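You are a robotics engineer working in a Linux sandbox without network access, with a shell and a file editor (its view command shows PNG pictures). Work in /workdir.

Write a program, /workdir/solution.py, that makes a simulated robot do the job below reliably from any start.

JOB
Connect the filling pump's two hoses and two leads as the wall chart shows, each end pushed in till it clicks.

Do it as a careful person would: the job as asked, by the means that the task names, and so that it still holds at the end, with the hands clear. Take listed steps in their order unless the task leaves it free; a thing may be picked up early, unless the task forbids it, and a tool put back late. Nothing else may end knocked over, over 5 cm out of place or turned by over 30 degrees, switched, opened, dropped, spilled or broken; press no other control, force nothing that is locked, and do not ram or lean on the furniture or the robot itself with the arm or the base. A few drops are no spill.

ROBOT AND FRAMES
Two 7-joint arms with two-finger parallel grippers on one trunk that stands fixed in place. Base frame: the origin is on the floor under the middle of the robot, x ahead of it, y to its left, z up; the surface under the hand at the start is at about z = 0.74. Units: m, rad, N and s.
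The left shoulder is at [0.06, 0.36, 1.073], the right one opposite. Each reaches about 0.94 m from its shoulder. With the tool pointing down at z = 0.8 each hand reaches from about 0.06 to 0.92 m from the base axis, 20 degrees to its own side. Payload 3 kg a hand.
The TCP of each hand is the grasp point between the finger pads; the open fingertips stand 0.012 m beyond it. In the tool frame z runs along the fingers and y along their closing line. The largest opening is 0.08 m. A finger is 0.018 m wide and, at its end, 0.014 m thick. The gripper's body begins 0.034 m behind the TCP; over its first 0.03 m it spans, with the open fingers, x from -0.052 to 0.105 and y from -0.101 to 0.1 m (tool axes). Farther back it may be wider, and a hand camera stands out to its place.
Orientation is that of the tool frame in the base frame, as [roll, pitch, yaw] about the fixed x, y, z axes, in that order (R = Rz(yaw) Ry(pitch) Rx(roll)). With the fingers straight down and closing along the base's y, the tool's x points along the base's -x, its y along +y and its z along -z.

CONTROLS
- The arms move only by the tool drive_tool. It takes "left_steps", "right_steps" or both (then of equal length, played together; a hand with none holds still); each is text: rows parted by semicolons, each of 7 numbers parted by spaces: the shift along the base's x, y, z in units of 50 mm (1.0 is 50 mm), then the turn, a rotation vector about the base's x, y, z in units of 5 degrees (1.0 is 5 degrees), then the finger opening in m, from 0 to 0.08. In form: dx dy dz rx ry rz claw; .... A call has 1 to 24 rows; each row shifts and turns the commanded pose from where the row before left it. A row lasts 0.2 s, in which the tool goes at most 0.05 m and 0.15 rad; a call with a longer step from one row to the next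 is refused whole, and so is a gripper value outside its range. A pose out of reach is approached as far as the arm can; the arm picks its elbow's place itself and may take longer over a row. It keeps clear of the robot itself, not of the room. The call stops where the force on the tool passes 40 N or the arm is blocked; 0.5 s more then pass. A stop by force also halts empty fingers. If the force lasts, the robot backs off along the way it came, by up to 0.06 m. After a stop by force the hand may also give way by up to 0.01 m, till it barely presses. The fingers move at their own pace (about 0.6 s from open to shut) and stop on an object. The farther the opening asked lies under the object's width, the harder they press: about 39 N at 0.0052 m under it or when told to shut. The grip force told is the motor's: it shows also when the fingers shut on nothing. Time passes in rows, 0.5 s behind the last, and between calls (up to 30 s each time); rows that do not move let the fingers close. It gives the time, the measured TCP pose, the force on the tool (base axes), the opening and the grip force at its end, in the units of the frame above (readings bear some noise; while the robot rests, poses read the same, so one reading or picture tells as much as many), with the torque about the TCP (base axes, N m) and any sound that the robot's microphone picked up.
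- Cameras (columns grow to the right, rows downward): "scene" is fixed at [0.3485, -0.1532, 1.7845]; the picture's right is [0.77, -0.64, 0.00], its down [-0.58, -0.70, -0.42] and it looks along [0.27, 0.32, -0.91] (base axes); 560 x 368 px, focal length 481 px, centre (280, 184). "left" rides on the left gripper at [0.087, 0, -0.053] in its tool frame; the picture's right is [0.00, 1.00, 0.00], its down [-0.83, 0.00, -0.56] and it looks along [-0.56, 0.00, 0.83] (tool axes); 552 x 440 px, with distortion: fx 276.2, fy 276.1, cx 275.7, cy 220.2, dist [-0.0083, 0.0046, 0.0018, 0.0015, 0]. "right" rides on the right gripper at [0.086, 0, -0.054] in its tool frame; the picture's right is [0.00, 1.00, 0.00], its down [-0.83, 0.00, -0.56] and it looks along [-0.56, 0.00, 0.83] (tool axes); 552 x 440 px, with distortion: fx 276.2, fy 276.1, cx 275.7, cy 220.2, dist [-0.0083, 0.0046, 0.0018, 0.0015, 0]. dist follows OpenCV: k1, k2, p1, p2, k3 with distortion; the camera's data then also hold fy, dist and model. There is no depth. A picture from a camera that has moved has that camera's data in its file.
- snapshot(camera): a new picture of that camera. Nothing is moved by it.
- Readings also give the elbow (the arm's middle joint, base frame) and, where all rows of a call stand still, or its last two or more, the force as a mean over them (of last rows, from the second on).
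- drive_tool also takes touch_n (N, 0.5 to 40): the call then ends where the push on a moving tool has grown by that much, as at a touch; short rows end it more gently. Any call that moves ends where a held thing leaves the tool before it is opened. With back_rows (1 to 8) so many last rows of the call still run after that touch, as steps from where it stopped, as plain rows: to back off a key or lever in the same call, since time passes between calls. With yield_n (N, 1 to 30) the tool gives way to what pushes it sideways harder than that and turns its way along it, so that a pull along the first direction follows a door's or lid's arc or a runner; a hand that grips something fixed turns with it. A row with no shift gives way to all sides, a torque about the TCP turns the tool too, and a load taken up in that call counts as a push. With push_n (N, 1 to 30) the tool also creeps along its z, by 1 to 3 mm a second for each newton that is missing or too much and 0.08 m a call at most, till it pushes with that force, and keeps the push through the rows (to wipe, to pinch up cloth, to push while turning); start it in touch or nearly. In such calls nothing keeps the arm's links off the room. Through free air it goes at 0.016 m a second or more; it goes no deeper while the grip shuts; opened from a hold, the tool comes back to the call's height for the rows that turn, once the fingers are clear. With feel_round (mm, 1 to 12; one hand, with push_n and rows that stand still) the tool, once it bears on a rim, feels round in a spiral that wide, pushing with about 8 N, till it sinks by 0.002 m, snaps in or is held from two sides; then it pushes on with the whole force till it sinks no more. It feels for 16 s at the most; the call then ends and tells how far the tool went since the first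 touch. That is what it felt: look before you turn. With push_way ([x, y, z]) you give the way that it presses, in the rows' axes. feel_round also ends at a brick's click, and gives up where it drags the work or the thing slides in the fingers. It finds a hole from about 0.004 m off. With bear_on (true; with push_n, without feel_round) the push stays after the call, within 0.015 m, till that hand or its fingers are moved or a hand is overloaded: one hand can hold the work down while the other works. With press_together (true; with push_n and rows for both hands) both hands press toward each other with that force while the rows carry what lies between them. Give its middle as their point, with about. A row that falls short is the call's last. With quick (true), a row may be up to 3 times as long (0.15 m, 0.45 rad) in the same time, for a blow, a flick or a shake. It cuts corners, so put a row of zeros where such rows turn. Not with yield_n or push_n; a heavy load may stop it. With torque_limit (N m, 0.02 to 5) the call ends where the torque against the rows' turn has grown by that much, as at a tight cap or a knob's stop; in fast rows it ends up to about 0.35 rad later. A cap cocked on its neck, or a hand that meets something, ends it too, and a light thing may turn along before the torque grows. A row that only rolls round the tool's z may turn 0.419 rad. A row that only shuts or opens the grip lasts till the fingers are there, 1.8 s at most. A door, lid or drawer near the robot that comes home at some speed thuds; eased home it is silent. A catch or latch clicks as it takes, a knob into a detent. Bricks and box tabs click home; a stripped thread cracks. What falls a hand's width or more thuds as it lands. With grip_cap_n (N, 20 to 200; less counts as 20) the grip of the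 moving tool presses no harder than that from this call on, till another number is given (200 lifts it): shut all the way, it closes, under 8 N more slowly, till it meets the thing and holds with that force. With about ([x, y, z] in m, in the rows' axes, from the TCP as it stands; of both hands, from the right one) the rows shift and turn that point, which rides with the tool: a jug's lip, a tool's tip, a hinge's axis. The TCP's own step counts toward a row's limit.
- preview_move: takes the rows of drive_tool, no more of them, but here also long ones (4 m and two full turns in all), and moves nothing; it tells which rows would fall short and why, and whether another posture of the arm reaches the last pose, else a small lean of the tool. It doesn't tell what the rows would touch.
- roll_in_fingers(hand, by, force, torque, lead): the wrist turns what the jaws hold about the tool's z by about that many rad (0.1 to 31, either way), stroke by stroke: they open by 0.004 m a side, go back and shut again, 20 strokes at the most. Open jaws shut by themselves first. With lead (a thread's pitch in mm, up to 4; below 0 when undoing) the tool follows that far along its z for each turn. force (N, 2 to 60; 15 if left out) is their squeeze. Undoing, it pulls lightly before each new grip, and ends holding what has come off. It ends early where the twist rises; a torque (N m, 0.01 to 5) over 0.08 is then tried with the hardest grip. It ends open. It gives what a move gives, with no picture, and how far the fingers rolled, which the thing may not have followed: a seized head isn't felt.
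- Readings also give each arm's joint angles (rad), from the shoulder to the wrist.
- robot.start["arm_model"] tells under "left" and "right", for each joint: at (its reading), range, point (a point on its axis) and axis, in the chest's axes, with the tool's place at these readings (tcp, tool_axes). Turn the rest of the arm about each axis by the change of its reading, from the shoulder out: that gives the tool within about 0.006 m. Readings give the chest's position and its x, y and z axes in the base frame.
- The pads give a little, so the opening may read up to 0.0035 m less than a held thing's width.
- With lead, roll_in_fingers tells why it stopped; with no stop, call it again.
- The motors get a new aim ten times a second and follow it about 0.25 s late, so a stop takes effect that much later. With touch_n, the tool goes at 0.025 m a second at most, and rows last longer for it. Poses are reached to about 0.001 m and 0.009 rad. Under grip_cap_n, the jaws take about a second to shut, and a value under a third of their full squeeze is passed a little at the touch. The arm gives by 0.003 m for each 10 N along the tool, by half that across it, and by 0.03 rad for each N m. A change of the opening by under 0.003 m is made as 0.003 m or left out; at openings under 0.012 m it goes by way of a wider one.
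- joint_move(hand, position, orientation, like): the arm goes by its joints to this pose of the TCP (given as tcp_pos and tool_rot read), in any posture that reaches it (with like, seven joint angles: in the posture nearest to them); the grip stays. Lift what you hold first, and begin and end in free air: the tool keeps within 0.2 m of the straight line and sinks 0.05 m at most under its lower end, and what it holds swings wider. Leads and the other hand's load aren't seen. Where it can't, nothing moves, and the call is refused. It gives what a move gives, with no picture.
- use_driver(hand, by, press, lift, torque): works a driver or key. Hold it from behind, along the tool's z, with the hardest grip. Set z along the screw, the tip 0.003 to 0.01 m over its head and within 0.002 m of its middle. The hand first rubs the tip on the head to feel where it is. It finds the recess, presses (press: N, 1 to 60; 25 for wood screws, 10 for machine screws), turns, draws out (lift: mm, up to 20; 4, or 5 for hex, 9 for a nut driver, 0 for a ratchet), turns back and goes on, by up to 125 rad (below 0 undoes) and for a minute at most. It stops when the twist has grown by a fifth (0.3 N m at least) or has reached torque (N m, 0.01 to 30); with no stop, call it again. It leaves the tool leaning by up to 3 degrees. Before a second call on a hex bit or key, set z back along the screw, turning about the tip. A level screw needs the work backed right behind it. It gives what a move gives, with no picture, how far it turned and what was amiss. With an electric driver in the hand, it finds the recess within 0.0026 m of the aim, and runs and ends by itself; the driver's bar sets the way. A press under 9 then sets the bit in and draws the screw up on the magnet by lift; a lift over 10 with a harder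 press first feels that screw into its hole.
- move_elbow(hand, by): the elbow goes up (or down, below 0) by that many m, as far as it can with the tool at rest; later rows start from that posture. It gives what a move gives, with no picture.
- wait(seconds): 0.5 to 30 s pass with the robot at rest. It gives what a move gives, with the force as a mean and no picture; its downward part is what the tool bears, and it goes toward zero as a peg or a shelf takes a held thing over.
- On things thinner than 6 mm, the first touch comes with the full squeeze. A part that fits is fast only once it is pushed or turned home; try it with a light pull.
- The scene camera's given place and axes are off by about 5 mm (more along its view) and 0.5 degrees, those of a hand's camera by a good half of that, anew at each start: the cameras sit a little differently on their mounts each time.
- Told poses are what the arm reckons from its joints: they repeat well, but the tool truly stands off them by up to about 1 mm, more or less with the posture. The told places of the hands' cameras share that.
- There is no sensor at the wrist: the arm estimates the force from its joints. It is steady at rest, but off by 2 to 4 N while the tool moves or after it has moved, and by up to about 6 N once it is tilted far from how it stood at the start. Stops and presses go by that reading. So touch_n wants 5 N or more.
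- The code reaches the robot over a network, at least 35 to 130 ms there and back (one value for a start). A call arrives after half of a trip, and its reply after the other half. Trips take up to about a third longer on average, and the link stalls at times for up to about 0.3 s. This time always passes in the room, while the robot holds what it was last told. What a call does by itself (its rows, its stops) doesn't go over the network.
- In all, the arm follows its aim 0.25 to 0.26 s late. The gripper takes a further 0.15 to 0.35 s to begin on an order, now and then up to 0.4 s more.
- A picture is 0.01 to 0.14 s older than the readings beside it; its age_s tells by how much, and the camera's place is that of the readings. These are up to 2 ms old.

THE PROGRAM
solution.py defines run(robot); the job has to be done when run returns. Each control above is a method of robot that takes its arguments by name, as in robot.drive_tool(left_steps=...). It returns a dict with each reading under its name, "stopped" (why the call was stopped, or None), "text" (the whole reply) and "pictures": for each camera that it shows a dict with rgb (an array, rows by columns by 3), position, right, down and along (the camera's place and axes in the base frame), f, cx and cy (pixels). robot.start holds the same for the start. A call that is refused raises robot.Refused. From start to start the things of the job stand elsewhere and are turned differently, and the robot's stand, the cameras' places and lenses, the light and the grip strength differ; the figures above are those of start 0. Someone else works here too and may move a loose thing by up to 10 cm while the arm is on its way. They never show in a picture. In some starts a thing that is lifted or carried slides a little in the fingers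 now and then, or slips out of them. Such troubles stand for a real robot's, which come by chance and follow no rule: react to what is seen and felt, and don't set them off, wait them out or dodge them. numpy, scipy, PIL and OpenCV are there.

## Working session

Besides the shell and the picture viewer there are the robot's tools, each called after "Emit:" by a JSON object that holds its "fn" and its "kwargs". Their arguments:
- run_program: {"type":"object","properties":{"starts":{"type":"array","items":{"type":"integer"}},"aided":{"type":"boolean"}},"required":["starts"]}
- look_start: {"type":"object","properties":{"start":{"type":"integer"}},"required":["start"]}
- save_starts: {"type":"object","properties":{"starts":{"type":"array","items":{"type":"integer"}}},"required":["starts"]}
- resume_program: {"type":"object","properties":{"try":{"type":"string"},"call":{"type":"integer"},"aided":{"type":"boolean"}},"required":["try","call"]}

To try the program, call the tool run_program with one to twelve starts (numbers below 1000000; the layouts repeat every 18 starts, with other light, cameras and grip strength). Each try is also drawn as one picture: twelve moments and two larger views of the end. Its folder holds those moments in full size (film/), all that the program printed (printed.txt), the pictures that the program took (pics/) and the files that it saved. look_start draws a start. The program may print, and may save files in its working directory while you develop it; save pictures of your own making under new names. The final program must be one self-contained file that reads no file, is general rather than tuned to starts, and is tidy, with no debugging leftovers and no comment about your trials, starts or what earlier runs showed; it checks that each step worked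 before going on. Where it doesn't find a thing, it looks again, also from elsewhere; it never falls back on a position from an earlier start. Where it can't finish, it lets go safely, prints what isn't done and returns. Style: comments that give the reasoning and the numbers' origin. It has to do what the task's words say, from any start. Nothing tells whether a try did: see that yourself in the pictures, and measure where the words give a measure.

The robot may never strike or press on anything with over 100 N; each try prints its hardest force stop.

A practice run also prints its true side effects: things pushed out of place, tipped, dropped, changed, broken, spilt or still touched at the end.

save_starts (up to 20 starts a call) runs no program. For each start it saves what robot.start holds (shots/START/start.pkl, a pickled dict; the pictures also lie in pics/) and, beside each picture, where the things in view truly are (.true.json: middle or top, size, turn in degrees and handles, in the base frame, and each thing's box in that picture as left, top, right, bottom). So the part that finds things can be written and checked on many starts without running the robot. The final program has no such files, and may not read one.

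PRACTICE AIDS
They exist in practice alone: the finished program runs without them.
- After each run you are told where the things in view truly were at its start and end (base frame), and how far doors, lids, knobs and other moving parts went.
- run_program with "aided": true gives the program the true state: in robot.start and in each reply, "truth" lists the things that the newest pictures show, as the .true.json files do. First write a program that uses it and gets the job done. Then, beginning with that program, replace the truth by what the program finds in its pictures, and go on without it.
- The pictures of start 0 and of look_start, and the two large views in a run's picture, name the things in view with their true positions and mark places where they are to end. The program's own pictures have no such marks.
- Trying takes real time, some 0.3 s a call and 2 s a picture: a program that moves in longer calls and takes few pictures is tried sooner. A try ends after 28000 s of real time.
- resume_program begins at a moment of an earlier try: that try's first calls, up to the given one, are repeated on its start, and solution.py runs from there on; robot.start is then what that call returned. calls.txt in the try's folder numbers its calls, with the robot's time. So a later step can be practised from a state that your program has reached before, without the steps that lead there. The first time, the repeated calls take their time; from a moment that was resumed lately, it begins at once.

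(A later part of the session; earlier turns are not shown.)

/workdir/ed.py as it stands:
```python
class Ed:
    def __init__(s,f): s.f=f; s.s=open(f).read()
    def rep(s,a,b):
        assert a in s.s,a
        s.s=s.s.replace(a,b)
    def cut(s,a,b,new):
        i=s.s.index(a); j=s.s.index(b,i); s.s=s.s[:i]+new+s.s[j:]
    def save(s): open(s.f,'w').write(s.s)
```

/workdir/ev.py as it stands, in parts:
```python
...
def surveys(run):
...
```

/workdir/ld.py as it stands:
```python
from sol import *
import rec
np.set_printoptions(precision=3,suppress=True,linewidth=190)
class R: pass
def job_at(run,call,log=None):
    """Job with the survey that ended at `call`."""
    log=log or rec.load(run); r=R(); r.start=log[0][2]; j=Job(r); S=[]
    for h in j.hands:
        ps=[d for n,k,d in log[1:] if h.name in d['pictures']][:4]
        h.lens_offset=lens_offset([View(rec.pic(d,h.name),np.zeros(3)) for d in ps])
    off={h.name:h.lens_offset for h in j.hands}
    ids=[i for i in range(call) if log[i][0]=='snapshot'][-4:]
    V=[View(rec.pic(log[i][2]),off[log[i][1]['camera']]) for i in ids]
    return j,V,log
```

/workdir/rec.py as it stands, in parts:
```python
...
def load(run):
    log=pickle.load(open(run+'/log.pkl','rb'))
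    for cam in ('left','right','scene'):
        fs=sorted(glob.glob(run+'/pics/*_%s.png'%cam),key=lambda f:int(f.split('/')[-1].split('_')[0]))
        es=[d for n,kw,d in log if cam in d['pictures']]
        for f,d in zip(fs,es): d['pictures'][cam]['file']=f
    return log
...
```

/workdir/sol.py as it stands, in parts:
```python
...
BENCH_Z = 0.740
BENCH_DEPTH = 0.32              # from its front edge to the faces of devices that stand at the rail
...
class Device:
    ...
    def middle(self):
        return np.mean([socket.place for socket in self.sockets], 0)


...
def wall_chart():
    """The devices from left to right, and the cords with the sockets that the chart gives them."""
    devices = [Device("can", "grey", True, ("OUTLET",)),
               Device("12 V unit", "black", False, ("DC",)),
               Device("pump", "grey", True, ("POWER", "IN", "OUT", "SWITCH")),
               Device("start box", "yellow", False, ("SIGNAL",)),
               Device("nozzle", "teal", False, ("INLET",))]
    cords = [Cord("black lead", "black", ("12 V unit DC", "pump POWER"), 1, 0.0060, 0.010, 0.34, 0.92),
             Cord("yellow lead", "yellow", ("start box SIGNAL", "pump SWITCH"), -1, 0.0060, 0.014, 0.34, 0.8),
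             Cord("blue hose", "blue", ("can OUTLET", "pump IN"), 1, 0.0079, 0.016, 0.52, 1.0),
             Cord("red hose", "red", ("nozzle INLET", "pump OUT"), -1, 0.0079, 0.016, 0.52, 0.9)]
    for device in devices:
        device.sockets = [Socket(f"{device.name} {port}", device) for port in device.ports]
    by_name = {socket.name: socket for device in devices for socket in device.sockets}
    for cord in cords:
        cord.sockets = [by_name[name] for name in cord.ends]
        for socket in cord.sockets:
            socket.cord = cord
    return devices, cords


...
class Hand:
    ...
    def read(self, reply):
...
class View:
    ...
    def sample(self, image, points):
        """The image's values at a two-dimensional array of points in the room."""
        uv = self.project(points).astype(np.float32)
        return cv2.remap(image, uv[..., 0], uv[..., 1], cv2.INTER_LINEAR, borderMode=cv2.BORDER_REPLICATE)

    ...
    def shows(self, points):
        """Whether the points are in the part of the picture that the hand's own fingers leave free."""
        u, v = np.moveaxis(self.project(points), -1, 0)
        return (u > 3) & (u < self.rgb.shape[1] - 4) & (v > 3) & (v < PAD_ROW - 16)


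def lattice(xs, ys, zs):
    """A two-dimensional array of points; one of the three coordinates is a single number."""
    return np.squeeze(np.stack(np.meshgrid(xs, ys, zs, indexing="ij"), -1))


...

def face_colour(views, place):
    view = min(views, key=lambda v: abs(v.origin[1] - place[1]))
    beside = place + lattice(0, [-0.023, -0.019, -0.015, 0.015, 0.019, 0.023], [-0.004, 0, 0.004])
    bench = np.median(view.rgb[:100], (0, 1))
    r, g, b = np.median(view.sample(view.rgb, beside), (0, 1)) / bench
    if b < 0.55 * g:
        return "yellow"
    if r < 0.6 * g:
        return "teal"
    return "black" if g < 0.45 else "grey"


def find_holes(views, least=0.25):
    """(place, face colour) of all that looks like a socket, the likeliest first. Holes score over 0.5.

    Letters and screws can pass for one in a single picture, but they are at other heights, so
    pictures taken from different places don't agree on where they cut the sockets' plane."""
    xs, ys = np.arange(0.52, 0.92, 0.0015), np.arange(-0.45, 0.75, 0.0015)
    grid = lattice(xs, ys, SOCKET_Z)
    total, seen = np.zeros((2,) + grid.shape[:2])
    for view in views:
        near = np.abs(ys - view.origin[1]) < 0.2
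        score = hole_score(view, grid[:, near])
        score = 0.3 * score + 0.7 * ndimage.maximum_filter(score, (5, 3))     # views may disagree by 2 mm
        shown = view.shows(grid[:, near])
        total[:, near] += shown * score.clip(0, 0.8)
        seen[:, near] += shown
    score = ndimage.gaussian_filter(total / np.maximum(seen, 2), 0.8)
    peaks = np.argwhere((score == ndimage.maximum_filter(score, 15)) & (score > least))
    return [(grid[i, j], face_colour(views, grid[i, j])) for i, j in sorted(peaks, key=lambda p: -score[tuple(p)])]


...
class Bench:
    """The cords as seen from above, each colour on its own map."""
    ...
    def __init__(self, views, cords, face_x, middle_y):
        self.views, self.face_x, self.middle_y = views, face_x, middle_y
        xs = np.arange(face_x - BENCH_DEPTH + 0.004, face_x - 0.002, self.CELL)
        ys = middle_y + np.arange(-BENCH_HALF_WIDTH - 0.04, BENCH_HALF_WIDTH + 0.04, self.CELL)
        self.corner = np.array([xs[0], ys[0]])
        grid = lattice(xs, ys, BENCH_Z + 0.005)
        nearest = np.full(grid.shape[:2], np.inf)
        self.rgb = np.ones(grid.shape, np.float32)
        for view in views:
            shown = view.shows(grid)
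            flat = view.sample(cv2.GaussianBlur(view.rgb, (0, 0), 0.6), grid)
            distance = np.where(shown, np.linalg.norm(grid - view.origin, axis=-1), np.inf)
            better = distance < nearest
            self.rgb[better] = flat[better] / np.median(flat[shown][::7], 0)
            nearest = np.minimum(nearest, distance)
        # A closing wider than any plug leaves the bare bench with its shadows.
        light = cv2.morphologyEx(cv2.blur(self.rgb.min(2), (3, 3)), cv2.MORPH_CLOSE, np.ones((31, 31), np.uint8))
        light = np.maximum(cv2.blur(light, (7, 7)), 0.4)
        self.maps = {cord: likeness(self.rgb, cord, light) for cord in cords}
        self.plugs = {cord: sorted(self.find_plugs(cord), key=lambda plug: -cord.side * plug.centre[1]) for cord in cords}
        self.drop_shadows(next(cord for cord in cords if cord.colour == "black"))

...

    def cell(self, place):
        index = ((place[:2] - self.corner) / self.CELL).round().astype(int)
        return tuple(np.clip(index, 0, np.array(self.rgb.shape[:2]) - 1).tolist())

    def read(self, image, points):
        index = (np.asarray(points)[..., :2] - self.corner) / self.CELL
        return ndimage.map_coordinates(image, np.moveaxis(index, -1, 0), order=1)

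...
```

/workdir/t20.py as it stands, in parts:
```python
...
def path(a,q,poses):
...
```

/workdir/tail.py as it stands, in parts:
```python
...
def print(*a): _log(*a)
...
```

```bash
cd /workdir && cat > t36.py <<'E'
from ev import *
from PIL import Image
ims=[];cs=[]
for run,ns in {'024_start55':[1,4,5,9,11,19],'024_start56':[1,13],'024_start60':[1,16],'024_start62':[1,14],'024_start63':[10],'024_start58':[11]}.items():
    for n,j,V,T in surveys('runs/'+run):
        if n in ns:
            cs.append((run,n,j.face_x,j.middle_y,[s.place for s in j.sockets],V,T))
            b=Bench.__new__(Bench)
            grid=lattice(np.arange(j.face_x-.12,j.face_x+.03,.001),j.middle_y+np.arange(-.45,.45,.001),BENCH_Z)
            near=np.full(grid.shape[:2],np.inf); rgb=np.ones(grid.shape,np.float32)
            for v in V:
                sh=v.shows(grid); fl=v.sample(v.rgb,grid); d=np.where(sh,np.linalg.norm(grid-v.origin,axis=-1),np.inf); bt=d<near
                rgb[bt]=fl[bt]/np.median(fl[sh][::7],0); near=np.minimum(near,d)
            im=np.uint8(np.clip(rgb*.8,0,1)*255); im[120,::4]=[255,0,0]; ims.append(im)
        if n>=max(ns): break
pickle.dump(cs,open('feet.pkl','wb'))
Image.fromarray(np.vstack([np.hstack(ims[i:i+2]) for i in range(0,14,2)])).save('v/d.png')
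E
python3 t36.py
```

```text
(no output)
```

View /workdir/v/d.png

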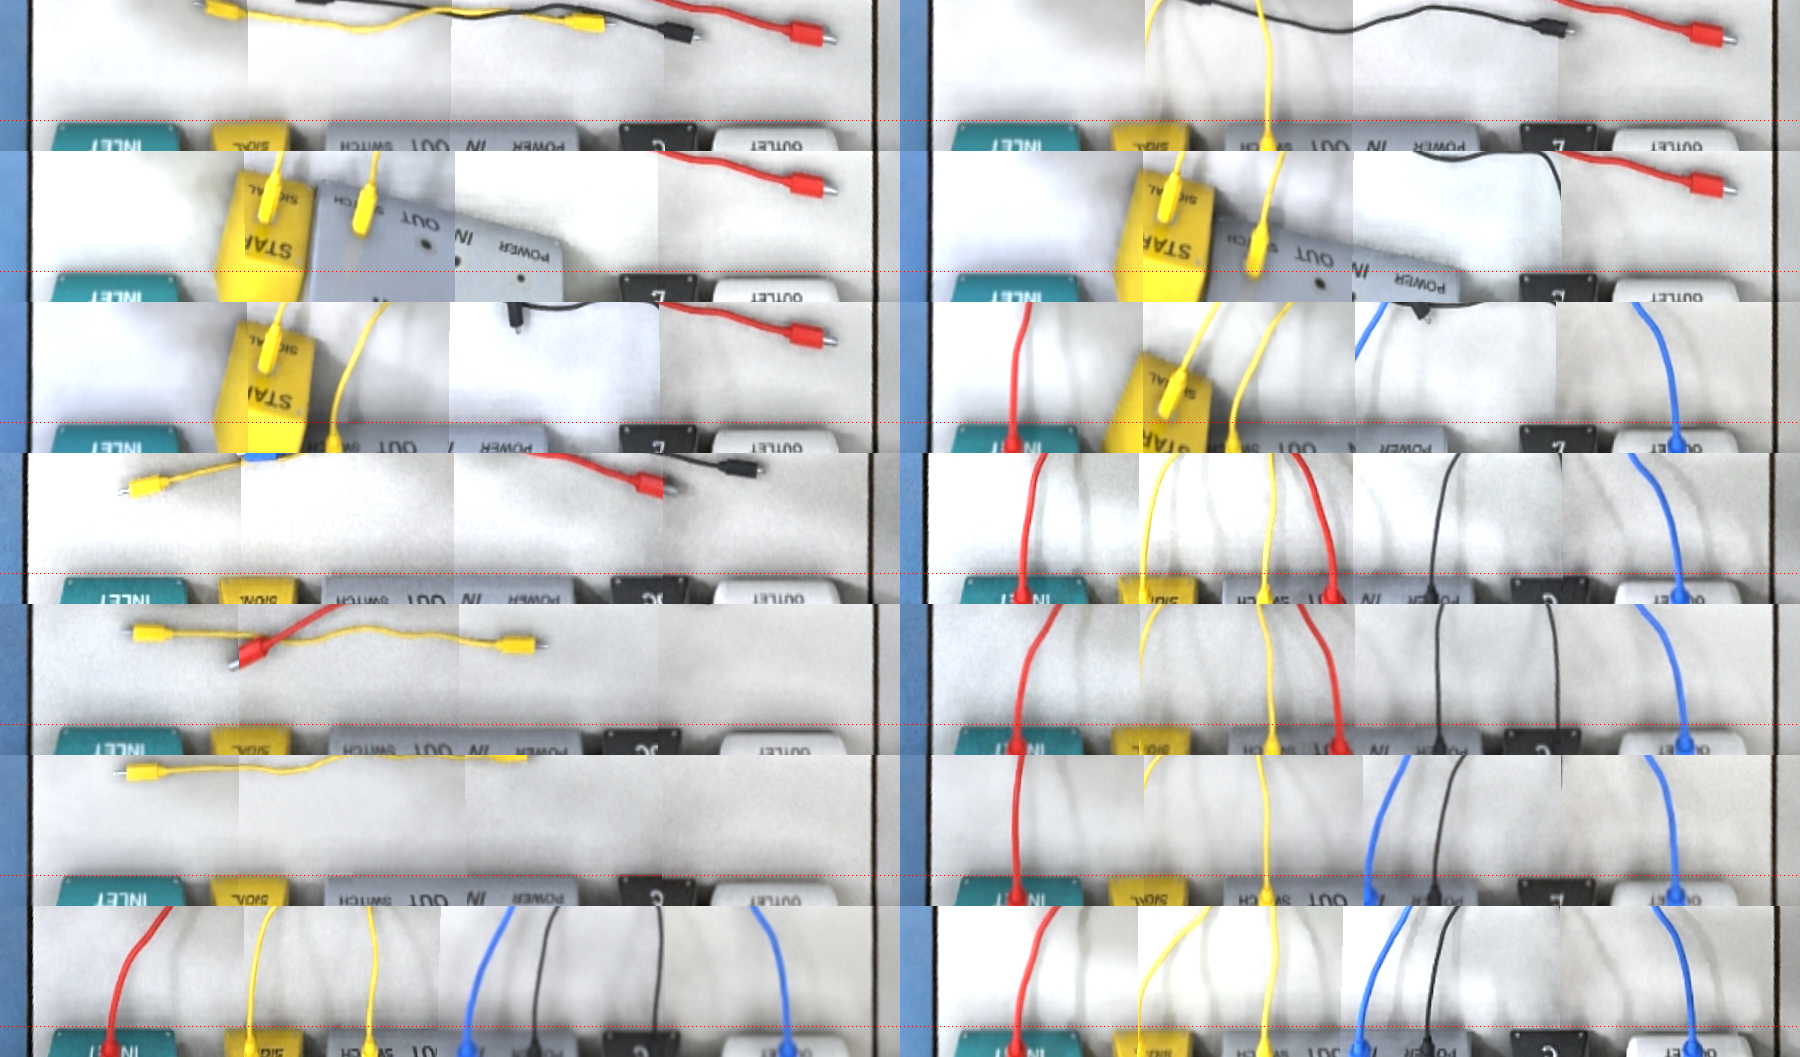

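```bash
cd /workdir && python3 - <<'E'
import rec,numpy as np
log=rec.load('runs/024_start55'); seen=set()
for n,k,d in log[:60]:
    for t in d.get('truth',[]):
        if t['name'] not in seen: seen.add(t['name']); print({k:v for k,v in t.items() if k not in('box',)})
E
python3 - <<'E'
from ed import Ed
e=Ed('/workdir/sol.py')
e.rep('0.0060, 0.010, 0.34, 0.92)','0.0060, 0.010, 0.34, 1.0)')
# colours
e.cut('def face_colour(views, place):','def find_holes','''def colour_name(rgb):
    """Of a device's face, from its colour relative to the bench's."""
    r, g, b = np.moveaxis(rgb, -1, 0)
    return np.select([b < 0.55 * g, (r < 0.6 * g) & (b < 1.4 * g), g < 0.42], ["yellow", "teal", "black"], "grey")


def face_colour(views, place):
    view = min(views, key=lambda v: abs(v.origin[1] - place[1]))
    beside = place + lattice(0, [-0.023, -0.019, -0.015, 0.015, 0.019, 0.023], [-0.004, 0, 0.004])
    return colour_name(np.median(view.sample(view.rgb, beside), (0, 1)) / np.median(view.rgb[:100], (0, 1)))


''')
e.rep('''        xs = np.arange(face_x - BENCH_DEPTH + 0.004, face_x - 0.002, self.CELL)
''','''        xs = np.arange(face_x - BENCH_DEPTH + 0.004, face_x + 0.03, self.CELL)
''')
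e.cut('''        self.rgb = np.ones(grid.shape, np.float32)
''','''        # A closing wider''','''        rgb = np.ones(grid.shape, np.float32)
        for view in views:
            shown = view.shows(grid)
            flat = view.sample(cv2.GaussianBlur(view.rgb, (0, 0), 0.6), grid)
            distance = np.where(shown, np.linalg.norm(grid - view.origin, axis=-1), np.inf)
            better = distance < nearest
            rgb[better] = flat[better] / np.median(flat[shown][::7], 0)
            nearest = np.minimum(nearest, distance)
        self.with_faces, self.rgb = rgb, rgb[xs < face_x - 0.002]
''')
e.rep('''    def cell(self, place):
''','''    def foot(self, device):
        """The middle of the line along which a coloured device's face meets the bench; None if it isn't seen."""
        # No plug fills the greater part of a square of 25 mm.
        patches = ndimage.label(cv2.blur(np.float32(colour_name(self.with_faces) == device.face_colour), (25, 25)) > 0.55)[0]
        if not patches.any():
            return None
        face = patches == np.bincount(patches[patches > 0]).argmax()
        line = np.transpose([face.argmax(0), np.arange(face.shape[1])])[face.any(0)]
        return self.corner + self.CELL * np.median(line[line[:, 0] < line[:, 0].min() + 20], 0)

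    def cell(self, place):
''')
e.save()
E
cat > t37.py <<'E'
from ld import *
import pickle
for run,n,fx,my,pl,V,T in pickle.load(open('feet.pkl','rb')):
    dev,cords=wall_chart()
    for s,p in zip([s for d in dev for s in d.sockets],pl): s.place=p; s.taken=True
    Bench.drop_shadows=lambda s,c:None
    b=Bench(V,cords,fx,my)
    g=lambda d:np.median(b.with_faces[-18:-6,b.cell(d.middle)[1]-30:b.cell(d.middle)[1]+30],(0,1)).round(2)
    print(run,n,[np.round((b.foot(d)-d.middle[:2])*1e3).tolist() for d in dev if d.face_colour!='grey'],g(dev[1]),g(dev[2]),g(dev[4]))
E
python3 t37.py
```

```text
{'name': 'blue hose', 'centre': [0.457, 0.138, 0.744], 'corners': [[0.449, 0.396, 0.748], [0.467, -0.12, 0.748], [0.467, -0.12, 0.748], [0.449, 0.396, 0.748]], 'top_z': 0.748}
{'name': 'blue coupling', 'centre': [0.448, 0.421, 0.748], 'size': [0.017, 0.017, 0.046], 'yaw': -161.0, 'tilt': 90, 'foot_top_z': [0.74, 0.757]}
{'name': 'red hose', 'centre': [0.576, 0.187, 0.744], 'corners': [[0.526, -0.066, 0.748], [0.526, -0.066, 0.748], [0.626, 0.44, 0.748], [0.626, 0.44, 0.748]], 'top_z': 0.748}
{'name': 'red coupling', 'centre': [0.631, 0.465, 0.748], 'size': [0.017, 0.017, 0.046], 'yaw': -150.0, 'tilt': 90, 'foot_top_z': [0.74, 0.757]}
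{'name': 'black lead', 'centre': [0.61, 0.149, 0.744], 'corners': [[0.596, -0.019, 0.746], [0.596, -0.019, 0.746], [0.626, 0.315, 0.746], [0.626, 0.315, 0.746]], 'top_z': 0.746}
{'name': 'black plug', 'centre': [0.631, 0.336, 0.746], 'size': [0.013, 0.013, 0.04], 'yaw': 67.0, 'tilt': 90, 'foot_top_z': [0.74, 0.753]}
{'name': 'yellow lead', 'centre': [0.617, 0.056, 0.744], 'corners': [[0.618, 0.223, 0.746], [0.61, -0.11, 0.746], [0.61, -0.11, 0.746], [0.618, 0.223, 0.746]], 'top_z': 0.746}
{'name': 'yellow plug', 'centre': [0.62, 0.247, 0.746], 'size': [0.013, 0.013, 0.044], 'yaw': -15.0, 'tilt': 90, 'foot_top_z': [0.74, 0.753]}
{'name': 'yellow switch box', 'centre': [0.745, -0.097, 0.787], 'size': [0.08, 0.11, 0.093], 'yaw': -105.0, 'tilt': 0, 'foot_top_z': [0.74, 0.833]}
{'name': 'nozzle stand', 'centre': [0.731, -0.23, 0.853], 'size': [0.12, 0.11, 0.226], 'yaw': -90.0, 'tilt': 0, 'foot_top_z': [0.74, 0.966]}
{'name': 'filling pump', 'centre': [0.776, 0.105, 0.817], 'size': [0.25, 0.11, 0.154], 'yaw': -90.0, 'tilt': 0, 'foot_top_z': [0.74, 0.894]}
{'name': 'white supply can', 'centre': [0.751, 0.427, 0.838], 'size': [0.12, 0.11, 0.196], 'yaw': -90.0, 'tilt': 0, 'foot_top_z': [0.74, 0.936]}
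{'name': 'teal balm jar', 'centre': [0.531, 0.756, 0.757], 'size': [0.036, 0.036, 0.034], 'yaw': 170.0, 'tilt': 0, 'foot_top_z': [0.74, 0.774]}
{'name': 'sealed spray', 'centre': [0.601, 0.778, 0.779], 'size': [0.03, 0.03, 0.078], 'yaw': -15.0, 'tilt': 0, 'foot_top_z': [0.74, 0.817]}
{'name': 'power unit', 'centre': [0.776, 0.31, 0.785], 'size': [0.08, 0.11, 0.09], 'yaw': -90.0, 'tilt': 0, 'foot_top_z': [0.74, 0.83]}
{'name': 'yellow cloth', 'centre': [0.529, -0.498, 0.758], 'corners': [[0.458, -0.531, 0.741], [0.589, -0.623, 0.742], [0.642, -0.487, 0.752], [0.509, -0.409, 0.751]], 'top_z': 0.805, 'own_corners': [[0.487, -0.56, 0.743], [0.463, -0.434, 0.764], [0.56, -0.522, 0.782], [0.589, -0.623, 0.742]], 'lies_open': 0.27}
{'name': 'light switch rocker', 'centre': [0.834, 0.2, 1.243], 'handles': [[0.834, 0.2, 1.223]], 'moves': 'turns', 'axis': [0.0, -1.0, 0.0], 'pivot': [0.835, 0.2, 1.243], 'now': 7.0, 'shut_open': [-7.0, 7.0]}
024_start55 1 [[1.0, 2.0], [1.0, -1.0], [2.0, -2.0]] [0.27 0.28 0.29] [0.66 0.69 0.73] [0.56 0.84 0.87]
024_start55 4 [[1.0, 7.0], [1.0, -1.0], [3.0, -32.0]] [0.27 0.28 0.29] [0.65 0.68 0.72] [0.53 0.8  0.84]
024_start55 5 [[0.0, 4.0], [-98.0, 20.0], [1.0, -2.0]] [0.29 0.3  0.3 ] [0.73 0.76 0.82] [0.54 0.84 0.89]
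024_start55 9 [[-1.0, 8.0], [-98.0, 19.0], [1.0, -2.0]] [0.27 0.28 0.28] [0.75 0.79 0.85] [0.53 0.81 0.86]
024_start55 11 [[-1.0, 9.0], [-98.0, 20.0], [2.0, -2.0]] [0.27 0.28 0.28] [0.73 0.76 0.82] [0.54 0.82 0.87]
024_start55 19 [[0.0, 9.0], [-61.0, 13.0], [2.0, 37.0]] [0.27 0.28 0.28] [0.63 0.67 0.72] [0.64 0.62 0.65]
024_start56 1 [[2.0, -4.0], [2.0, -0.0], [2.0, -0.0]] [0.28 0.29 0.3 ] [0.66 0.7  0.74] [0.44 0.76 0.8 ]
024_start56 13 [[2.0, -4.0], [1.0, -0.0], [3.0, -38.0]] [0.26 0.27 0.28] [0.63 0.53 0.56] [0.6  0.63 0.67]
024_start60 1 [[4.0, 3.0], [1.0, -1.0], [3.0, -34.0]] [0.27 0.27 0.28] [0.63 0.65 0.69] [0.54 0.8  0.84]
024_start60 16 [[1.0, -4.0], [1.0, -1.0], [2.0, -41.0]] [0.25 0.25 0.26] [0.63 0.52 0.54] [0.64 0.57 0.61]
024_start62 1 [[0.0, -7.0], [-1.0, -1.0], [0.0, -1.0]] [0.27 0.26 0.27] [0.62 0.65 0.69] [0.57 0.83 0.88]
024_start62 14 [[0.0, -1.0], [0.0, -2.0], [1.0, 35.0]] [0.25 0.25 0.25] [0.52 0.58 0.7 ] [0.61 0.56 0.6 ]
024_start63 10 [[1.0, -8.0], [0.0, 0.0], [2.0, 37.0]] [0.24 0.25 0.25] [0.5  0.59 0.73] [0.55 0.53 0.57]
024_start58 11 [[3.0, -5.0], [2.0, 1.0], [5.0, -39.0]] [0.25 0.26 0.27] [0.53 0.63 0.77] [0.54 0.61 0.65]
```

```bash
cd /workdir && python3 - <<'E'
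from ed import Ed
e=Ed('/workdir/sol.py')
e.cut('''        # No plug fills the greater part''','''    def cell(self, place):''','''        # No plug fills the greater part of a square of 25 mm, and a face reaches to the map's back edge.
        patches = ndimage.label(cv2.blur(np.float32(colour_name(self.with_faces) == device.face_colour), (25, 25)) > 0.5)[0]
        face = np.isin(patches, patches[-1, 40:-40]) & (patches > 0)
        line = np.transpose([face.argmax(0), np.arange(face.shape[1])])[face.any(0)]
        if len(line) < 30:
            return None
        rows, columns = line[line[:, 0] < line[:, 0].min() + 20].T
        return self.corner + self.CELL * np.array([np.median(rows), (columns[0] + columns[-1]) / 2])

''')
e.save()
E
python3 t37.py | cut -c1-75
```

```text
024_start55 1 [[0.0, -155.0], [0.0, -1.0], [0.0, -1.0]] [0.27 0.28 0.29] [0
024_start55 4 [[1.0, -156.0], [0.0, 42.0], [1.0, -1.0]] [0.27 0.28 0.29] [0
024_start55 5 [[-1.0, 4.0], [-99.0, 20.0], [0.0, -2.0]] [0.29 0.3  0.3 ] [0
024_start55 9 [[-2.0, 8.0], [-99.0, 19.0], [0.0, -1.0]] [0.27 0.28 0.28] [0
024_start55 11 [[-22.0, -339.0], [-100.0, 19.0], [0.0, -2.0]] [0.27 0.28 0.
024_start55 19 [[-2.0, -152.0], [-62.0, 13.0], [1.0, -1.0]] [0.27 0.28 0.28
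024_start56 1 [[3.0, -143.0], [1.0, -0.0], [1.0, -0.0]] [0.28 0.29 0.3 ] [0
024_start56 13 [[7.0, -234.0], [0.0, -0.0], [1.0, -0.0]] [0.26 0.27 0.28] [
024_start60 1 [[5.0, -195.0], [0.0, -1.0], [1.0, -2.0]] [0.27 0.27 0.28] [0
024_start60 16 [[5.0, -241.0], [0.0, 43.0], [1.0, -1.0]] [0.25 0.25 0.26] [
024_start62 1 [[-1.0, -7.0], [-2.0, -1.0], [-2.0, -1.0]] [0.27 0.26 0.27] [
024_start62 14 [[5.0, -246.0], [-1.0, 40.0], [0.0, -3.0]] [0.25 0.25 0.25] 
024_start63 10 [[3.0, -247.0], [-1.0, 0.0], [1.0, -1.0]] [0.24 0.25 0.25] [
024_start58 11 [[11.0, -237.0], [1.0, 0.0], [4.0, -1.0]] [0.25 0.26 0.27] [
```

```bash
cd /workdir && python3 - <<'E'
from ed import Ed
e=Ed('/workdir/sol.py')
e.cut('''        # No plug fills the greater part''','''        rows, columns = line''','''        # A seated plug cuts the face in two, hence the closing. No loose plug fills most of a square of 25 mm.
        mask = cv2.morphologyEx(np.float32(colour_name(self.with_faces) == device.face_colour), cv2.MORPH_CLOSE, np.ones((1, 25)))
        patches = ndimage.label(cv2.blur(mask, (25, 25)) > 0.55)[0]
        widths = np.bincount(patches[-10, 40:-40], minlength=2)[1:]        # near the map's back edge
        if widths.max() < 45:
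            return None
        face = patches == 1 + widths.argmax()
        line = np.transpose([face.argmax(0), np.arange(face.shape[1])])[face.any(0)]
''')
e.rep('g < 0.42]','g < 0.4]')
e.save()
E
python3 t37.py | cut -c1-75
cat > t38.py <<'E'
from ev import *
def one2(run):
    out=[]
    Bench.find_plugs=lambda s,c:[]; Bench.drop_shadows=lambda s,c:None
    for n,j,V,T in surveys(run):
        if n%3!=1: continue
        b=Bench(V,j.cords,j.face_x,j.middle_y)
        for d,nm in zip([j.devices[k] for k in(1,3,4)],('power unit','yellow switch box','nozzle stand')):
            f=b.foot(d)
            if nm in T: out.append((run[5:],n,d.name,None if f is None else (f-np.array(T[nm][0]['centre'][:2])+[.055,0])*1e3))
        fc=[face_colour(j._S,s.place)==s.device.face_colour for s in j.sockets] if hasattr(j,'_S') else []
    return out
if __name__=='__main__':
    runs=[r for p in sys.argv[1:] for r in sorted(glob.glob('runs/'+p+'*')) if os.path.exists(r+'/dev.txt') and os.path.exists(r+'/log.pkl')]
    with Pool(2) as P: R_=sum(P.map(one2,runs,1),[])
    for nm in('12 V unit','start box','nozzle'):
        e=np.array([r[3] for r in R_ if r[2]==nm and r[3] is not None]); print(nm,len(e),np.percentile(e,[0,5,50,95,100],axis=0).T)
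    print([r for r in R_ if r[3] is None or abs(r[3][0])>7 or abs(r[3][1])>12])
E
time python3 t38.py 012 013 014 015 024
```

```text
024_start55 1 [[1.0, -8.0], [1.0, -1.0], [1.0, -2.0]] [0.27 0.28 0.29] [0.6
024_start55 4 [[1.0, -6.0], [1.0, -1.0], [1.0, -1.0]] [0.27 0.28 0.29] [0.6
024_start55 5 [[0.0, 5.0], [-99.0, 20.0], [1.0, -2.0]] [0.29 0.3  0.3 ] [0.
024_start55 9 [[-1.0, 8.0], [-99.0, 19.0], [1.0, -2.0]] [0.27 0.28 0.28] [0
024_start55 11 [[-1.0, 9.0], [-99.0, 19.0], [1.0, -2.0]] [0.27 0.28 0.28] [
12 V unit 217 [[ -6.5    -0.475   2.025   4.375   7.2  ]
 [-29.6   -13.55   -6.625   8.525  12.525]]
start box 217 [[-3.625 -1.155  0.975  7.05  11.65 ]
 [-4.625 -3.375 -0.975  7.425 17.475]]
nozzle 159 [[ -4.85   -3.85    2.025   5.075  13.15 ]
 [-33.525 -26.907  -1.775   3.875  89.875]]
[('012_start36', 10, 'nozzle', None), ('012_start36', 13, '12 V unit', array([  0.975, -14.75 ])), ('012_start36', 13, 'nozzle', None), ('012_start36', 16, '12 V unit', array([  0.975, -15.75 ])), ('012_start36', 16, 'nozzle', None), ('012_start36', 19, '12 V unit', array([  0.475, -14.25 ])), ('012_start36', 19, 'nozzle', None), ('012_start37', 1, '12 V unit', array([  4.05 , -14.025])), ('012_start37', 4, '12 V unit', array([  3.05 , -13.025])), ('012_start37', 7, '12 V unit', array([  1.05 , -12.025])), ('012_start37', 10, '12 V unit', array([  2.05 , -12.525])), ('012_start37', 13, '12 V unit', array([  2.05 , -12.525])), ('012_start37', 16, 'start box', array([ 7.05 , 10.475])), ('012_start37', 16, 'nozzle', array([  5.05 , -33.525])), ('012_start37', 19, '12 V unit', array([  1.05 , -12.525])), ('012_start37', 19, 'start box', array([ 7.05 , 11.475])), ('012_start37', 19, 'nozzle', array([  5.05 , -32.525])), ('012_start37', 22, '12 V unit', array([  2.05 , -13.025])), ('012_start37',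 22, 'start box', array([ 7.05 , 11.475])), ('012_start37', 25, '12 V unit', array([  2.05 , -14.525])), ('012_start37', 28, '12 V unit', array([  2.05 , -12.525])), ('012_start37', 31, 'start box', array([ 7.05 , 11.475])), ('012_start37', 34, '12 V unit', array([  2.05 , -13.525])), ('012_start37', 34, 'nozzle', array([  5.05 , -33.025])), ('012_start37', 37, '12 V unit', array([ -1.95 , -17.025])), ('012_start37', 37, 'start box', array([ 8.05 , 17.475])), ('012_start37', 37, 'nozzle', array([  5.05 , -32.525])), ('012_start37', 40, '12 V unit', array([ -2.95 , -16.525])), ('012_start37', 40, 'start box', array([ 7.05 , 17.475])), ('012_start38', 7, '12 V unit', array([ 7.2 , -4.45])), ('012_start38', 7, 'nozzle', None), ('012_start38', 10, 'nozzle', None), ('012_start38', 13, 'nozzle', None), ('012_start38', 16, 'nozzle', None), ('012_start38', 19, 'nozzle', None), ('012_start40', 1, '12 V unit', array([  3.05, -14.15])), ('012_start40', 4, '12 V unit', array([  1.05, -12.65])), ('012_start40', 7, '12 V unit', array([  0.05, -13.15])), ('012_start40', 10, 'nozzle', None), ('012_start40', 13, 'nozzle', None), ('012_start40', 16, 'nozzle', None), ('012_start40', 19, '12 V unit', array([  1.05, -13.65])), ('012_start40', 19, 'nozzle', None), ('012_start41', 1, '12 V unit', array([  2.875, -15.   ])), ('012_start41', 4, 'nozzle', None), ('012_start41', 7, 'nozzle', None), ('012_start41', 10, 'nozzle', None), ('012_start41', 13, 'nozzle', None), ('012_start42', 13, 'nozzle', None), ('013_start54', 4, 'nozzle', array([  5.275, -26.45 ])), ('013_start54', 7, 'nozzle', None), ('013_start54', 10, 'nozzle', None), ('013_start55', 7, 'nozzle', None), ('013_start55', 10, 'nozzle', None), ('013_start55', 13, 'nozzle', None), ('013_start55', 16, 'nozzle', None), ('013_start58', 10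, 'nozzle', None), ('013_start58', 13, 'nozzle', None), ('013_start58', 16, '12 V unit', array([ -6.5, -29.6])), ('013_start58', 16, 'nozzle', None), ('013_start58', 19, 'nozzle', None), ('013_start58', 22, 'nozzle', None), ('013_start60', 7, 'nozzle', None), ('013_start60', 10, 'nozzle', None), ('013_start60', 13, 'nozzle', None), ('013_start60', 16, 'nozzle', None), ('013_start60', 19, 'nozzle', None), ('013_start60', 22, '12 V unit', array([ 1.55 , 12.525])), ('013_start60', 22, 'nozzle', None), ('013_start60', 25, '12 V unit', array([ 1.55 , 12.525])), ('013_start60', 25, 'nozzle', None), ('013_start60', 28, '12 V unit', array([ 2.05 , 12.525])), ('013_start60', 28, 'nozzle', None), ('013_start61', 7, 'nozzle', None), ('013_start61', 10, 'nozzle', None), ('014_start54', 4, 'nozzle', array([  7.075, -29.725])), ('014_start54', 19, 'nozzle', array([  4.075, -25.725])), ('014_start60', 13, 'nozzle', None), ('014_start60', 16, 'nozzle', None), ('015_start54', 4, 'nozzle', array([  5.325, -28.2  ])), ('015_start54', 10, 'nozzle', array([  7.325, -27.2  ])), ('015_start54', 13, 'nozzle', array([  6.825, -27.7  ])), ('015_start54', 16, 'nozzle', None), ('015_start55', 7, 'start box', array([11.65 ,  9.375])), ('015_start55', 7, 'nozzle', array([13.15 , 89.875])), ('015_start55', 10, 'start box', array([9.15 , 6.875])), ('015_start55', 10, 'nozzle', None), ('015_start55', 16, 'start box', array([10.15 , -2.625])), ('015_start55', 19, 'start box', array([10.15 , -3.125])), ('015_start55', 22, 'start box', array([ 8.15 , -3.125])), ('015_start55', 25, 'start box', array([ 7.15 , -4.625])), ('015_start55', 37, 'start box', array([ 7.15 , -1.125])), ('015_start55', 43, 'start box', array([7.15 , 0.875])), ('015_start56', 28, 'nozzle', None), ('015_start56', 31, 'nozzle', None),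 ('015_start56', 40, 'nozzle', None), ('015_start56', 43, 'nozzle', None), ('015_start60', 13, 'nozzle', None), ('015_start60', 16, 'nozzle', None), ('015_start61', 4, 'nozzle', array([  4.925, -26.875])), ('015_start61', 13, 'nozzle', None), ('024_start55', 19, 'nozzle', None), ('024_start55', 22, 'nozzle', None), ('024_start56', 10, 'nozzle', None), ('024_start56', 13, 'nozzle', None), ('024_start60', 13, 'nozzle', None), ('024_start60', 16, 'nozzle', None), ('024_start62', 13, 'nozzle', None), ('024_start63', 10, 'nozzle', None)]Traceback (most recent call last):
  File "/workdir/t37.py", line 9, in <module>
    print(run,n,[np.round((b.foot(d)-d.middle[:2])*1e3).tolist() for d in dev if d.face_colour!='grey'],g(dev[1]),g(dev[2]),g(dev[4]))
                           ~~~~~~~~~^~~~~~~~~~~~~
TypeError: unsupported operand type(s) for -: 'NoneType' and 'float'

real	2m1.702s
user	3m34.221s
sys	0m21.150s
```

```bash
cd /workdir && python3 - <<'E'
from ed import Ed
e=Ed('/workdir/sol.py')
e.cut('''    def foot(self, device):''','''    def cell(self, place):''','''    def astray(self, device):
        """Where a coloured device's face meets the bench, if that is well in front of the others; else None."""
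        # Every face is over 70 mm wide, and no plug or cord fills half of a patch of 20 by 70 mm.
        filled = cv2.blur(np.float32(colour_name(self.with_faces) == device.face_colour), (70, 20)) > 0.5
        places = self.corner + self.CELL * np.argwhere(filled)
        places = places[np.abs(places[:, 1] - device.middle[1]) < 0.13]
        if places[:, 0].min(initial=np.inf) > self.face_x - 0.008:
            return None
        return places[places[:, 0] < places[:, 0].min() + 0.015].mean(0) - [0.005, 0]

''')
e.save()
E
sed -i 's/f=b.foot(d)/f=b.astray(d)/; s/if n%3!=1: continue/if n%2!=1: continue/' t38.py && python3 - <<'E'
s=open('/workdir/t38.py').read()
s=s.replace("None if f is None else (f-np.array(T[nm][0]['centre'][:2])+[.055,0])*1e3))","None if f is None else np.round((f-np.array(T[nm][0]['centre'][:2])+[.055,0])*1e3).tolist(),round((T[nm][0]['centre'][0]-.055-j.face_x)*1e3)))")
s=s[:s.index("    for nm in('12 V unit'")]+"    print(len(R_)); print([r for r in R_ if r[3] is not None or r[4]<-8])\n"
open('/workdir/t38.py','w').write(s)
E
time python3 t38.py 012 013 014 015 024
```

```text
951
[('012_start36', 5, '12 V unit', [-139.0, 8.0], 0), ('012_start36', 7, '12 V unit', [-149.0, -25.0], 0), ('012_start36', 13, '12 V unit', [3.0, -9.0], -19), ('012_start36', 15, '12 V unit', [4.0, -11.0], -19), ('012_start36', 17, '12 V unit', [4.0, -10.0], -19), ('012_start36', 19, '12 V unit', [3.0, -10.0], -19), ('012_start37', 1, '12 V unit', [-95.0, 126.0], 1), ('012_start37', 3, '12 V unit', [-98.0, 125.0], 1), ('012_start37', 5, '12 V unit', [-97.0, 125.0], 1), ('012_start37', 7, '12 V unit', [-99.0, 127.0], 1), ('012_start37', 9, '12 V unit', [-98.0, 127.0], 1), ('012_start37', 11, '12 V unit', [-101.0, 124.0], 1), ('012_start37', 13, '12 V unit', [-136.0, 21.0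], 1), ('012_start37', 17, 'start box', [13.0, 13.0], -47), ('012_start37', 19, 'start box', [13.0, 13.0], -47), ('012_start37', 21, 'start box', [13.0, 13.0], -47), ('012_start37', 23, 'start box', [13.0, 13.0], -47), ('012_start37', 25, 'start box', [13.0, 14.0], -47), ('012_start37', 27, 'start box', [13.0, 13.0], -47), ('012_start37', 29, 'start box', [13.0, 13.0], -47), ('012_start37', 31, 'start box', [13.0, 13.0], -47), ('012_start37', 33, 'start box', [13.0, 14.0], -47), ('012_start37', 35, 'start box', [13.0, 13.0], -47), ('012_start37', 37, 'start box', [10.0, 13.0], -46), ('012_start37', 39, 'start box', [10.0, 13.0], -46), ('012_start37', 41, 'start box', [10.0, 13.0], -46), ('012_start38', 3, '12 V unit', [-98.0, -12.0], 0), ('012_start38', 5, '12 V unit', [-97.0, -12.0], 0), ('012_start38', 7, '12 V unit', [-117.0, -66.0], 0), ('012_start38', 9, '12 V unit', [-143.0, -78.0], 0), ('012_start40', 1, '12 V unit', [-72.0, -27.0], 0), ('012_start40', 3, '12 V unit', [-73.0, -29.0], 0), ('012_start40', 5, '12 V unit', [-73.0, -27.0], 0), ('012_start40', 7, '12 V unit', [-75.0, -22.0], 0), ('013_start54', 1, '12 V unit', [-136.0, 12.0], 0), ('013_start54', 3, '12 V unit', [-137.0, 15.0], 0), ('013_start55', 1, '12 V unit', [-97.0, 128.0], 0), ('013_start55', 3, '12 V unit', [-96.0, 128.0], 0), ('013_start55', 5, '12 V unit', [-96.0, 128.0], 0), ('013_start56', 1, '12 V unit', [-99.0, -5.0], 1), ('013_start56', 3, '12 V unit', [-128.0, 88.0], 1), ('013_start56', 3, 'start box', [-126.0, -69.0], 1), ('013_start58', 1, '12 V unit', [-73.0, -28.0], 0), ('013_start58', 3, '12 V unit', [-73.0, -26.0], 0), ('013_start58', 5, '12 V unit', [-73.0, -25.0], 0), ('013_start58', 7, '12 V unit', [-73.0, -27.0], 0), ('013_start58', 9, '12 V unit', [-65.0, 19.0], 0), ('013_start58',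 19, '12 V unit', [4.0, -1.0], -72), ('013_start58', 21, '12 V unit', [4.0, -1.0], -72), ('013_start60', 5, '12 V unit', [-214.0, -116.0], 0), ('013_start60', 9, '12 V unit', [-199.0, -120.0], 0), ('013_start60', 11, '12 V unit', [-189.0, -119.0], 0), ('013_start60', 13, '12 V unit', [-190.0, -125.0], 0), ('013_start60', 15, '12 V unit', [-193.0, -122.0], 0), ('013_start60', 17, '12 V unit', [-197.0, -123.0], 0), ('013_start60', 21, '12 V unit', [-120.0, -127.0], -53), ('013_start60', 23, '12 V unit', [5.0, 7.0], -53), ('013_start60', 25, '12 V unit', [5.0, 8.0], -53), ('013_start60', 27, '12 V unit', [5.0, 9.0], -53), ('014_start54', 1, '12 V unit', [-137.0, 9.0], 0), ('014_start54', 7, '12 V unit', [-137.0, 13.0], 0), ('014_start55', 1, '12 V unit', [-97.0, 127.0], 1), ('014_start55', 3, '12 V unit', [-97.0, 128.0], 1), ('014_start55', 5, '12 V unit', [-96.0, 128.0], 1), ('014_start55', 7, '12 V unit', [-97.0, 127.0], 1), ('014_start56', 1, '12 V unit', [-99.0, -5.0], 0), ('014_start58', 1, '12 V unit', [-72.0, -25.0], 0), ('014_start58', 3, '12 V unit', [-73.0, -21.0], 0), ('014_start58', 5, '12 V unit', [-73.0, -22.0], 0), ('014_start58', 7, '12 V unit', [-73.0, -20.0], 0), ('014_start58', 9, '12 V unit', [-73.0, -20.0], 0), ('014_start58', 11, '12 V unit', [-59.0, 33.0], 0), ('015_start54', 3, '12 V unit', [-136.0, 11.0], 0), ('015_start54', 5, '12 V unit', [-136.0, 12.0], 0), ('015_start54', 7, '12 V unit', [-136.0, 9.0], 0), ('015_start54', 9, '12 V unit', [-135.0, 8.0], 0), ('015_start55', 1, '12 V unit', [-96.0, 127.0], 0), ('015_start55', 3, '12 V unit', [-96.0, 128.0], 0), ('015_start55', 5, '12 V unit', [-96.0, 128.0], 0), ('015_start55', 7, '12 V unit', [-97.0, 127.0], 0), ('015_start55', 7, 'start box', [14.0, 13.0], -138), ('015_start55', 7, 'nozzle', None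, -16), ('015_start55', 9, '12 V unit', [-96.0, 128.0], 0), ('015_start55', 9, 'start box', [14.0, 10.0], -139), ('015_start55', 9, 'nozzle', [8.0, 53.0], -16), ('015_start55', 11, '12 V unit', [-96.0, 128.0], 0), ('015_start55', 11, 'start box', [14.0, 10.0], -139), ('015_start55', 11, 'nozzle', [7.0, 58.0], -16), ('015_start55', 13, '12 V unit', [-96.0, 128.0], 0), ('015_start55', 13, 'start box', [11.0, 0.0], -179), ('015_start55', 13, 'nozzle', [-2.0, 8.0], -16), ('015_start55', 15, '12 V unit', [-96.0, 128.0], 0), ('015_start55', 15, 'start box', [12.0, -0.0], -170), ('015_start55', 15, 'nozzle', [-2.0, 9.0], -16), ('015_start55', 17, '12 V unit', [-96.0, 128.0], 0), ('015_start55', 17, 'start box', [13.0, -1.0], -168), ('015_start55', 17, 'nozzle', [-2.0, 8.0], -16), ('015_start55', 19, '12 V unit', [-96.0, 128.0], 0), ('015_start55', 19, 'start box', [13.0, 0.0], -161), ('015_start55', 19, 'nozzle', [-2.0, 8.0], -16), ('015_start55', 21, '12 V unit', [-96.0, 128.0], 0), ('015_start55', 21, 'start box', [12.0, 0.0], -159), ('015_start55', 21, 'nozzle', [-2.0, 8.0], -16), ('015_start55', 23, '12 V unit', [-96.0, 128.0], 0), ('015_start55', 23, 'start box', [12.0, 0.0], -155), ('015_start55', 23, 'nozzle', [-1.0, 8.0], -16), ('015_start55', 25, '12 V unit', [-96.0, 128.0], 0), ('015_start55', 25, 'start box', [11.0, 2.0], -150), ('015_start55', 25, 'nozzle', [-2.0, 8.0], -16), ('015_start55', 27, '12 V unit', [-96.0, 128.0], 0), ('015_start55', 27, 'start box', [11.0, 3.0], -145), ('015_start55', 27, 'nozzle', [-2.0, 8.0], -16), ('015_start55', 29, '12 V unit', [-96.0, 128.0], 0), ('015_start55', 29, 'start box', [12.0, 3.0], -145), ('015_start55', 29, 'nozzle', [-2.0, 8.0], -16), ('015_start55', 31, '12 V unit', [-96.0, 128.0], 0), ('015_start55', 31, 'start box', [14.0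, 2.0], -142), ('015_start55', 31, 'nozzle', [-2.0, 8.0], -16), ('015_start55', 33, '12 V unit', [-96.0, 128.0], 0), ('015_start55', 33, 'start box', [13.0, 2.0], -142), ('015_start55', 33, 'nozzle', [-1.0, 8.0], -16), ('015_start55', 35, '12 V unit', [-96.0, 128.0], 0), ('015_start55', 35, 'start box', [14.0, 2.0], -142), ('015_start55', 35, 'nozzle', [-2.0, 8.0], -16), ('015_start55', 37, '12 V unit', [-96.0, 128.0], 0), ('015_start55', 37, 'start box', [10.0, 2.0], -142), ('015_start55', 37, 'nozzle', [-2.0, 8.0], -16), ('015_start55', 39, '12 V unit', [-96.0, 128.0], 0), ('015_start55', 39, 'start box', [12.0, 3.0], -139), ('015_start55', 39, 'nozzle', [-2.0, 8.0], -16), ('015_start55', 41, '12 V unit', [-96.0, 128.0], 0), ('015_start55', 41, 'start box', [11.0, 3.0], -139), ('015_start55', 41, 'nozzle', [-2.0, 8.0], -16), ('015_start55', 43, '12 V unit', [-96.0, 128.0], 0), ('015_start55', 43, 'start box', [10.0, 4.0], -138), ('015_start55', 43, 'nozzle', [-2.0, 9.0], -16), ('015_start55', 45, '12 V unit', [-96.0, 128.0], 0), ('015_start55', 45, 'start box', [11.0, 4.0], -138), ('015_start55', 45, 'nozzle', [-1.0, 8.0], -16), ('015_start56', 1, '12 V unit', [-99.0, -5.0], 0), ('015_start56', 3, '12 V unit', [-99.0, -4.0], 0), ('015_start56', 5, '12 V unit', [-100.0, -3.0], 0), ('015_start56', 7, '12 V unit', [-100.0, -5.0], 0), ('015_start56', 9, '12 V unit', [-100.0, -5.0], 0), ('015_start56', 11, '12 V unit', [-100.0, -5.0], 0), ('015_start56', 13, '12 V unit', [-100.0, -2.0], 0), ('015_start56', 15, '12 V unit', [-99.0, -2.0], 0), ('015_start58', 1, '12 V unit', [-73.0, -27.0], 0), ('015_start58', 1, 'start box', [-117.0, 8.0], 0), ('015_start58', 3, '12 V unit', [-72.0, -26.0], 0), ('015_start58', 5, '12 V unit', [-73.0, -26.0], 0), ('015_start58', 7, '12 V unit',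 [-73.0, -26.0], 0), ('015_start58', 9, '12 V unit', [-73.0, -25.0], 0), ('015_start58', 11, '12 V unit', [-73.0, -25.0], 0), ('015_start58', 13, '12 V unit', [-73.0, -26.0], 0), ('015_start58', 15, '12 V unit', [-73.0, -26.0], 0), ('015_start58', 17, '12 V unit', [-73.0, -26.0], 0), ('015_start58', 19, '12 V unit', [-73.0, -26.0], 0), ('015_start58', 21, '12 V unit', [-73.0, -25.0], 0), ('015_start58', 23, '12 V unit', [-73.0, -25.0], 0), ('015_start58', 25, '12 V unit', [-73.0, -26.0], 0), ('015_start58', 27, '12 V unit', [-73.0, -24.0], 0), ('015_start58', 29, '12 V unit', [-73.0, -24.0], 0), ('015_start58', 31, '12 V unit', [-73.0, -24.0], 0), ('015_start58', 33, '12 V unit', [-73.0, -25.0], 0), ('015_start58', 35, '12 V unit', [-73.0, -25.0], 0), ('015_start58', 37, '12 V unit', [-73.0, -25.0], 0), ('015_start58', 39, '12 V unit', [-73.0, -21.0], 0), ('015_start58', 41, '12 V unit', [-73.0, -23.0], 0), ('015_start58', 43, '12 V unit', [-73.0, -26.0], 0), ('024_start55', 1, '12 V unit', [-97.0, 127.0], 0), ('024_start55', 3, '12 V unit', [-96.0, 127.0], 0), ('024_start55', 5, '12 V unit', [-96.0, 128.0], 0), ('024_start55', 5, 'start box', [3.0, 2.0], -97), ('024_start55', 7, '12 V unit', [-96.0, 129.0], 0), ('024_start55', 7, 'start box', [3.0, 3.0], -97), ('024_start55', 9, '12 V unit', [-96.0, 128.0], 0), ('024_start55', 9, 'start box', [4.0, 1.0], -98), ('024_start55', 11, '12 V unit', [-97.0, 127.0], 0), ('024_start55', 11, 'start box', [3.0, 1.0], -98), ('024_start55', 13, '12 V unit', [-96.0, 127.0], 0), ('024_start55', 13, 'start box', [4.0, 2.0], -98), ('024_start55', 15, '12 V unit', [-96.0, 127.0], 0), ('024_start55', 15, 'start box', [4.0, 1.0], -96), ('024_start55', 17, 'start box', [3.0, 1.0], -95), ('024_start55', 19, 'start box', [5.0, 5.0], -64), ('024_start55',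 21, 'start box', [4.0, 6.0], -58), ('024_start55', 23, 'start box', [4.0, 6.0], -58), ('024_start56', 1, '12 V unit', [-99.0, -6.0], 0), ('024_start56', 3, '12 V unit', [-99.0, -5.0], 0), ('024_start56', 7, '12 V unit', [-80.0, -8.0], 0), ('024_start58', 1, '12 V unit', [-73.0, -26.0], 0), ('024_start58', 3, '12 V unit', [-73.0, -25.0], 0), ('024_start58', 5, '12 V unit', [-73.0, -26.0], 0), ('024_start58', 7, '12 V unit', [-73.0, -26.0], 0), ('024_start58', 9, '12 V unit', [-73.0, -24.0], 0)]
real	2m38.201s
user	4m38.044s
sys	0m31.812s
```

```bash
cd /workdir && python3 - <<'E'
from ed import Ed
e=Ed('/workdir/sol.py')
e.rep('(b < 1.4 * g), g < 0.4]','(b < 1.4 * g), rgb.max(-1) < 0.45]')
e.cut('''        # Every face is over 70 mm''','''        if places[:, 0].min(initial''','''        # Every face is over 70 mm wide, and reaches to the map's back edge, which no heap of cord does.
        patches = ndimage.label(cv2.blur(np.float32(colour_name(self.with_faces) == device.face_colour), (70, 20)) > 0.5)[0]
        places = self.corner + self.CELL * np.argwhere(np.isin(patches, patches[-1]) & (patches > 0))
        places = places[np.abs(places[:, 1] - device.middle[1]) < 0.13]
''')
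e.save()
s=open('/workdir/t38.py').read()
s=s[:s.index("    print(len(R_))")]+"""    print(len(R_)); seen={}
    for r in R_:
        if r[3] is not None or r[4]<-8: seen.setdefault((r[0],r[2]),[]).append(r[3:])
    for k,v in seen.items(): print(k,len(v),v[0],v[-1],'none',sum(x[0] is None for x in v))
"""
open('/workdir/t38.py','w').write(s)
E
time python3 t38.py 012 013 014 015 024
```

```text
951
('012_start36', '12 V unit') 4 ([2.0, -7.0], -19) ([1.0, -8.0], -19) none 0
('012_start37', 'start box') 13 ([13.0, 13.0], -47) ([10.0, 13.0], -46) none 0
('012_start37', '12 V unit') 1 ([-7.0, -31.0], 1) ([-7.0, -31.0], 1) none 0
('013_start58', '12 V unit') 3 ([-6.0, -27.0], -1) ([2.0, -1.0], -72) none 0
('013_start60', '12 V unit') 4 ([5.0, 8.0], -53) ([5.0, 9.0], -53) none 0
('015_start55', 'start box') 20 ([14.0, 13.0], -138) ([11.0, 4.0], -138) none 0
('015_start55', 'nozzle') 20 (None, -16) ([-1.0, 8.0], -16) none 3
('024_start55', 'start box') 10 ([3.0, 2.0], -97) ([4.0, 6.0], -58) none 0
real	3m14.771s
user	5m41.627s
sys	0m35.964s
```

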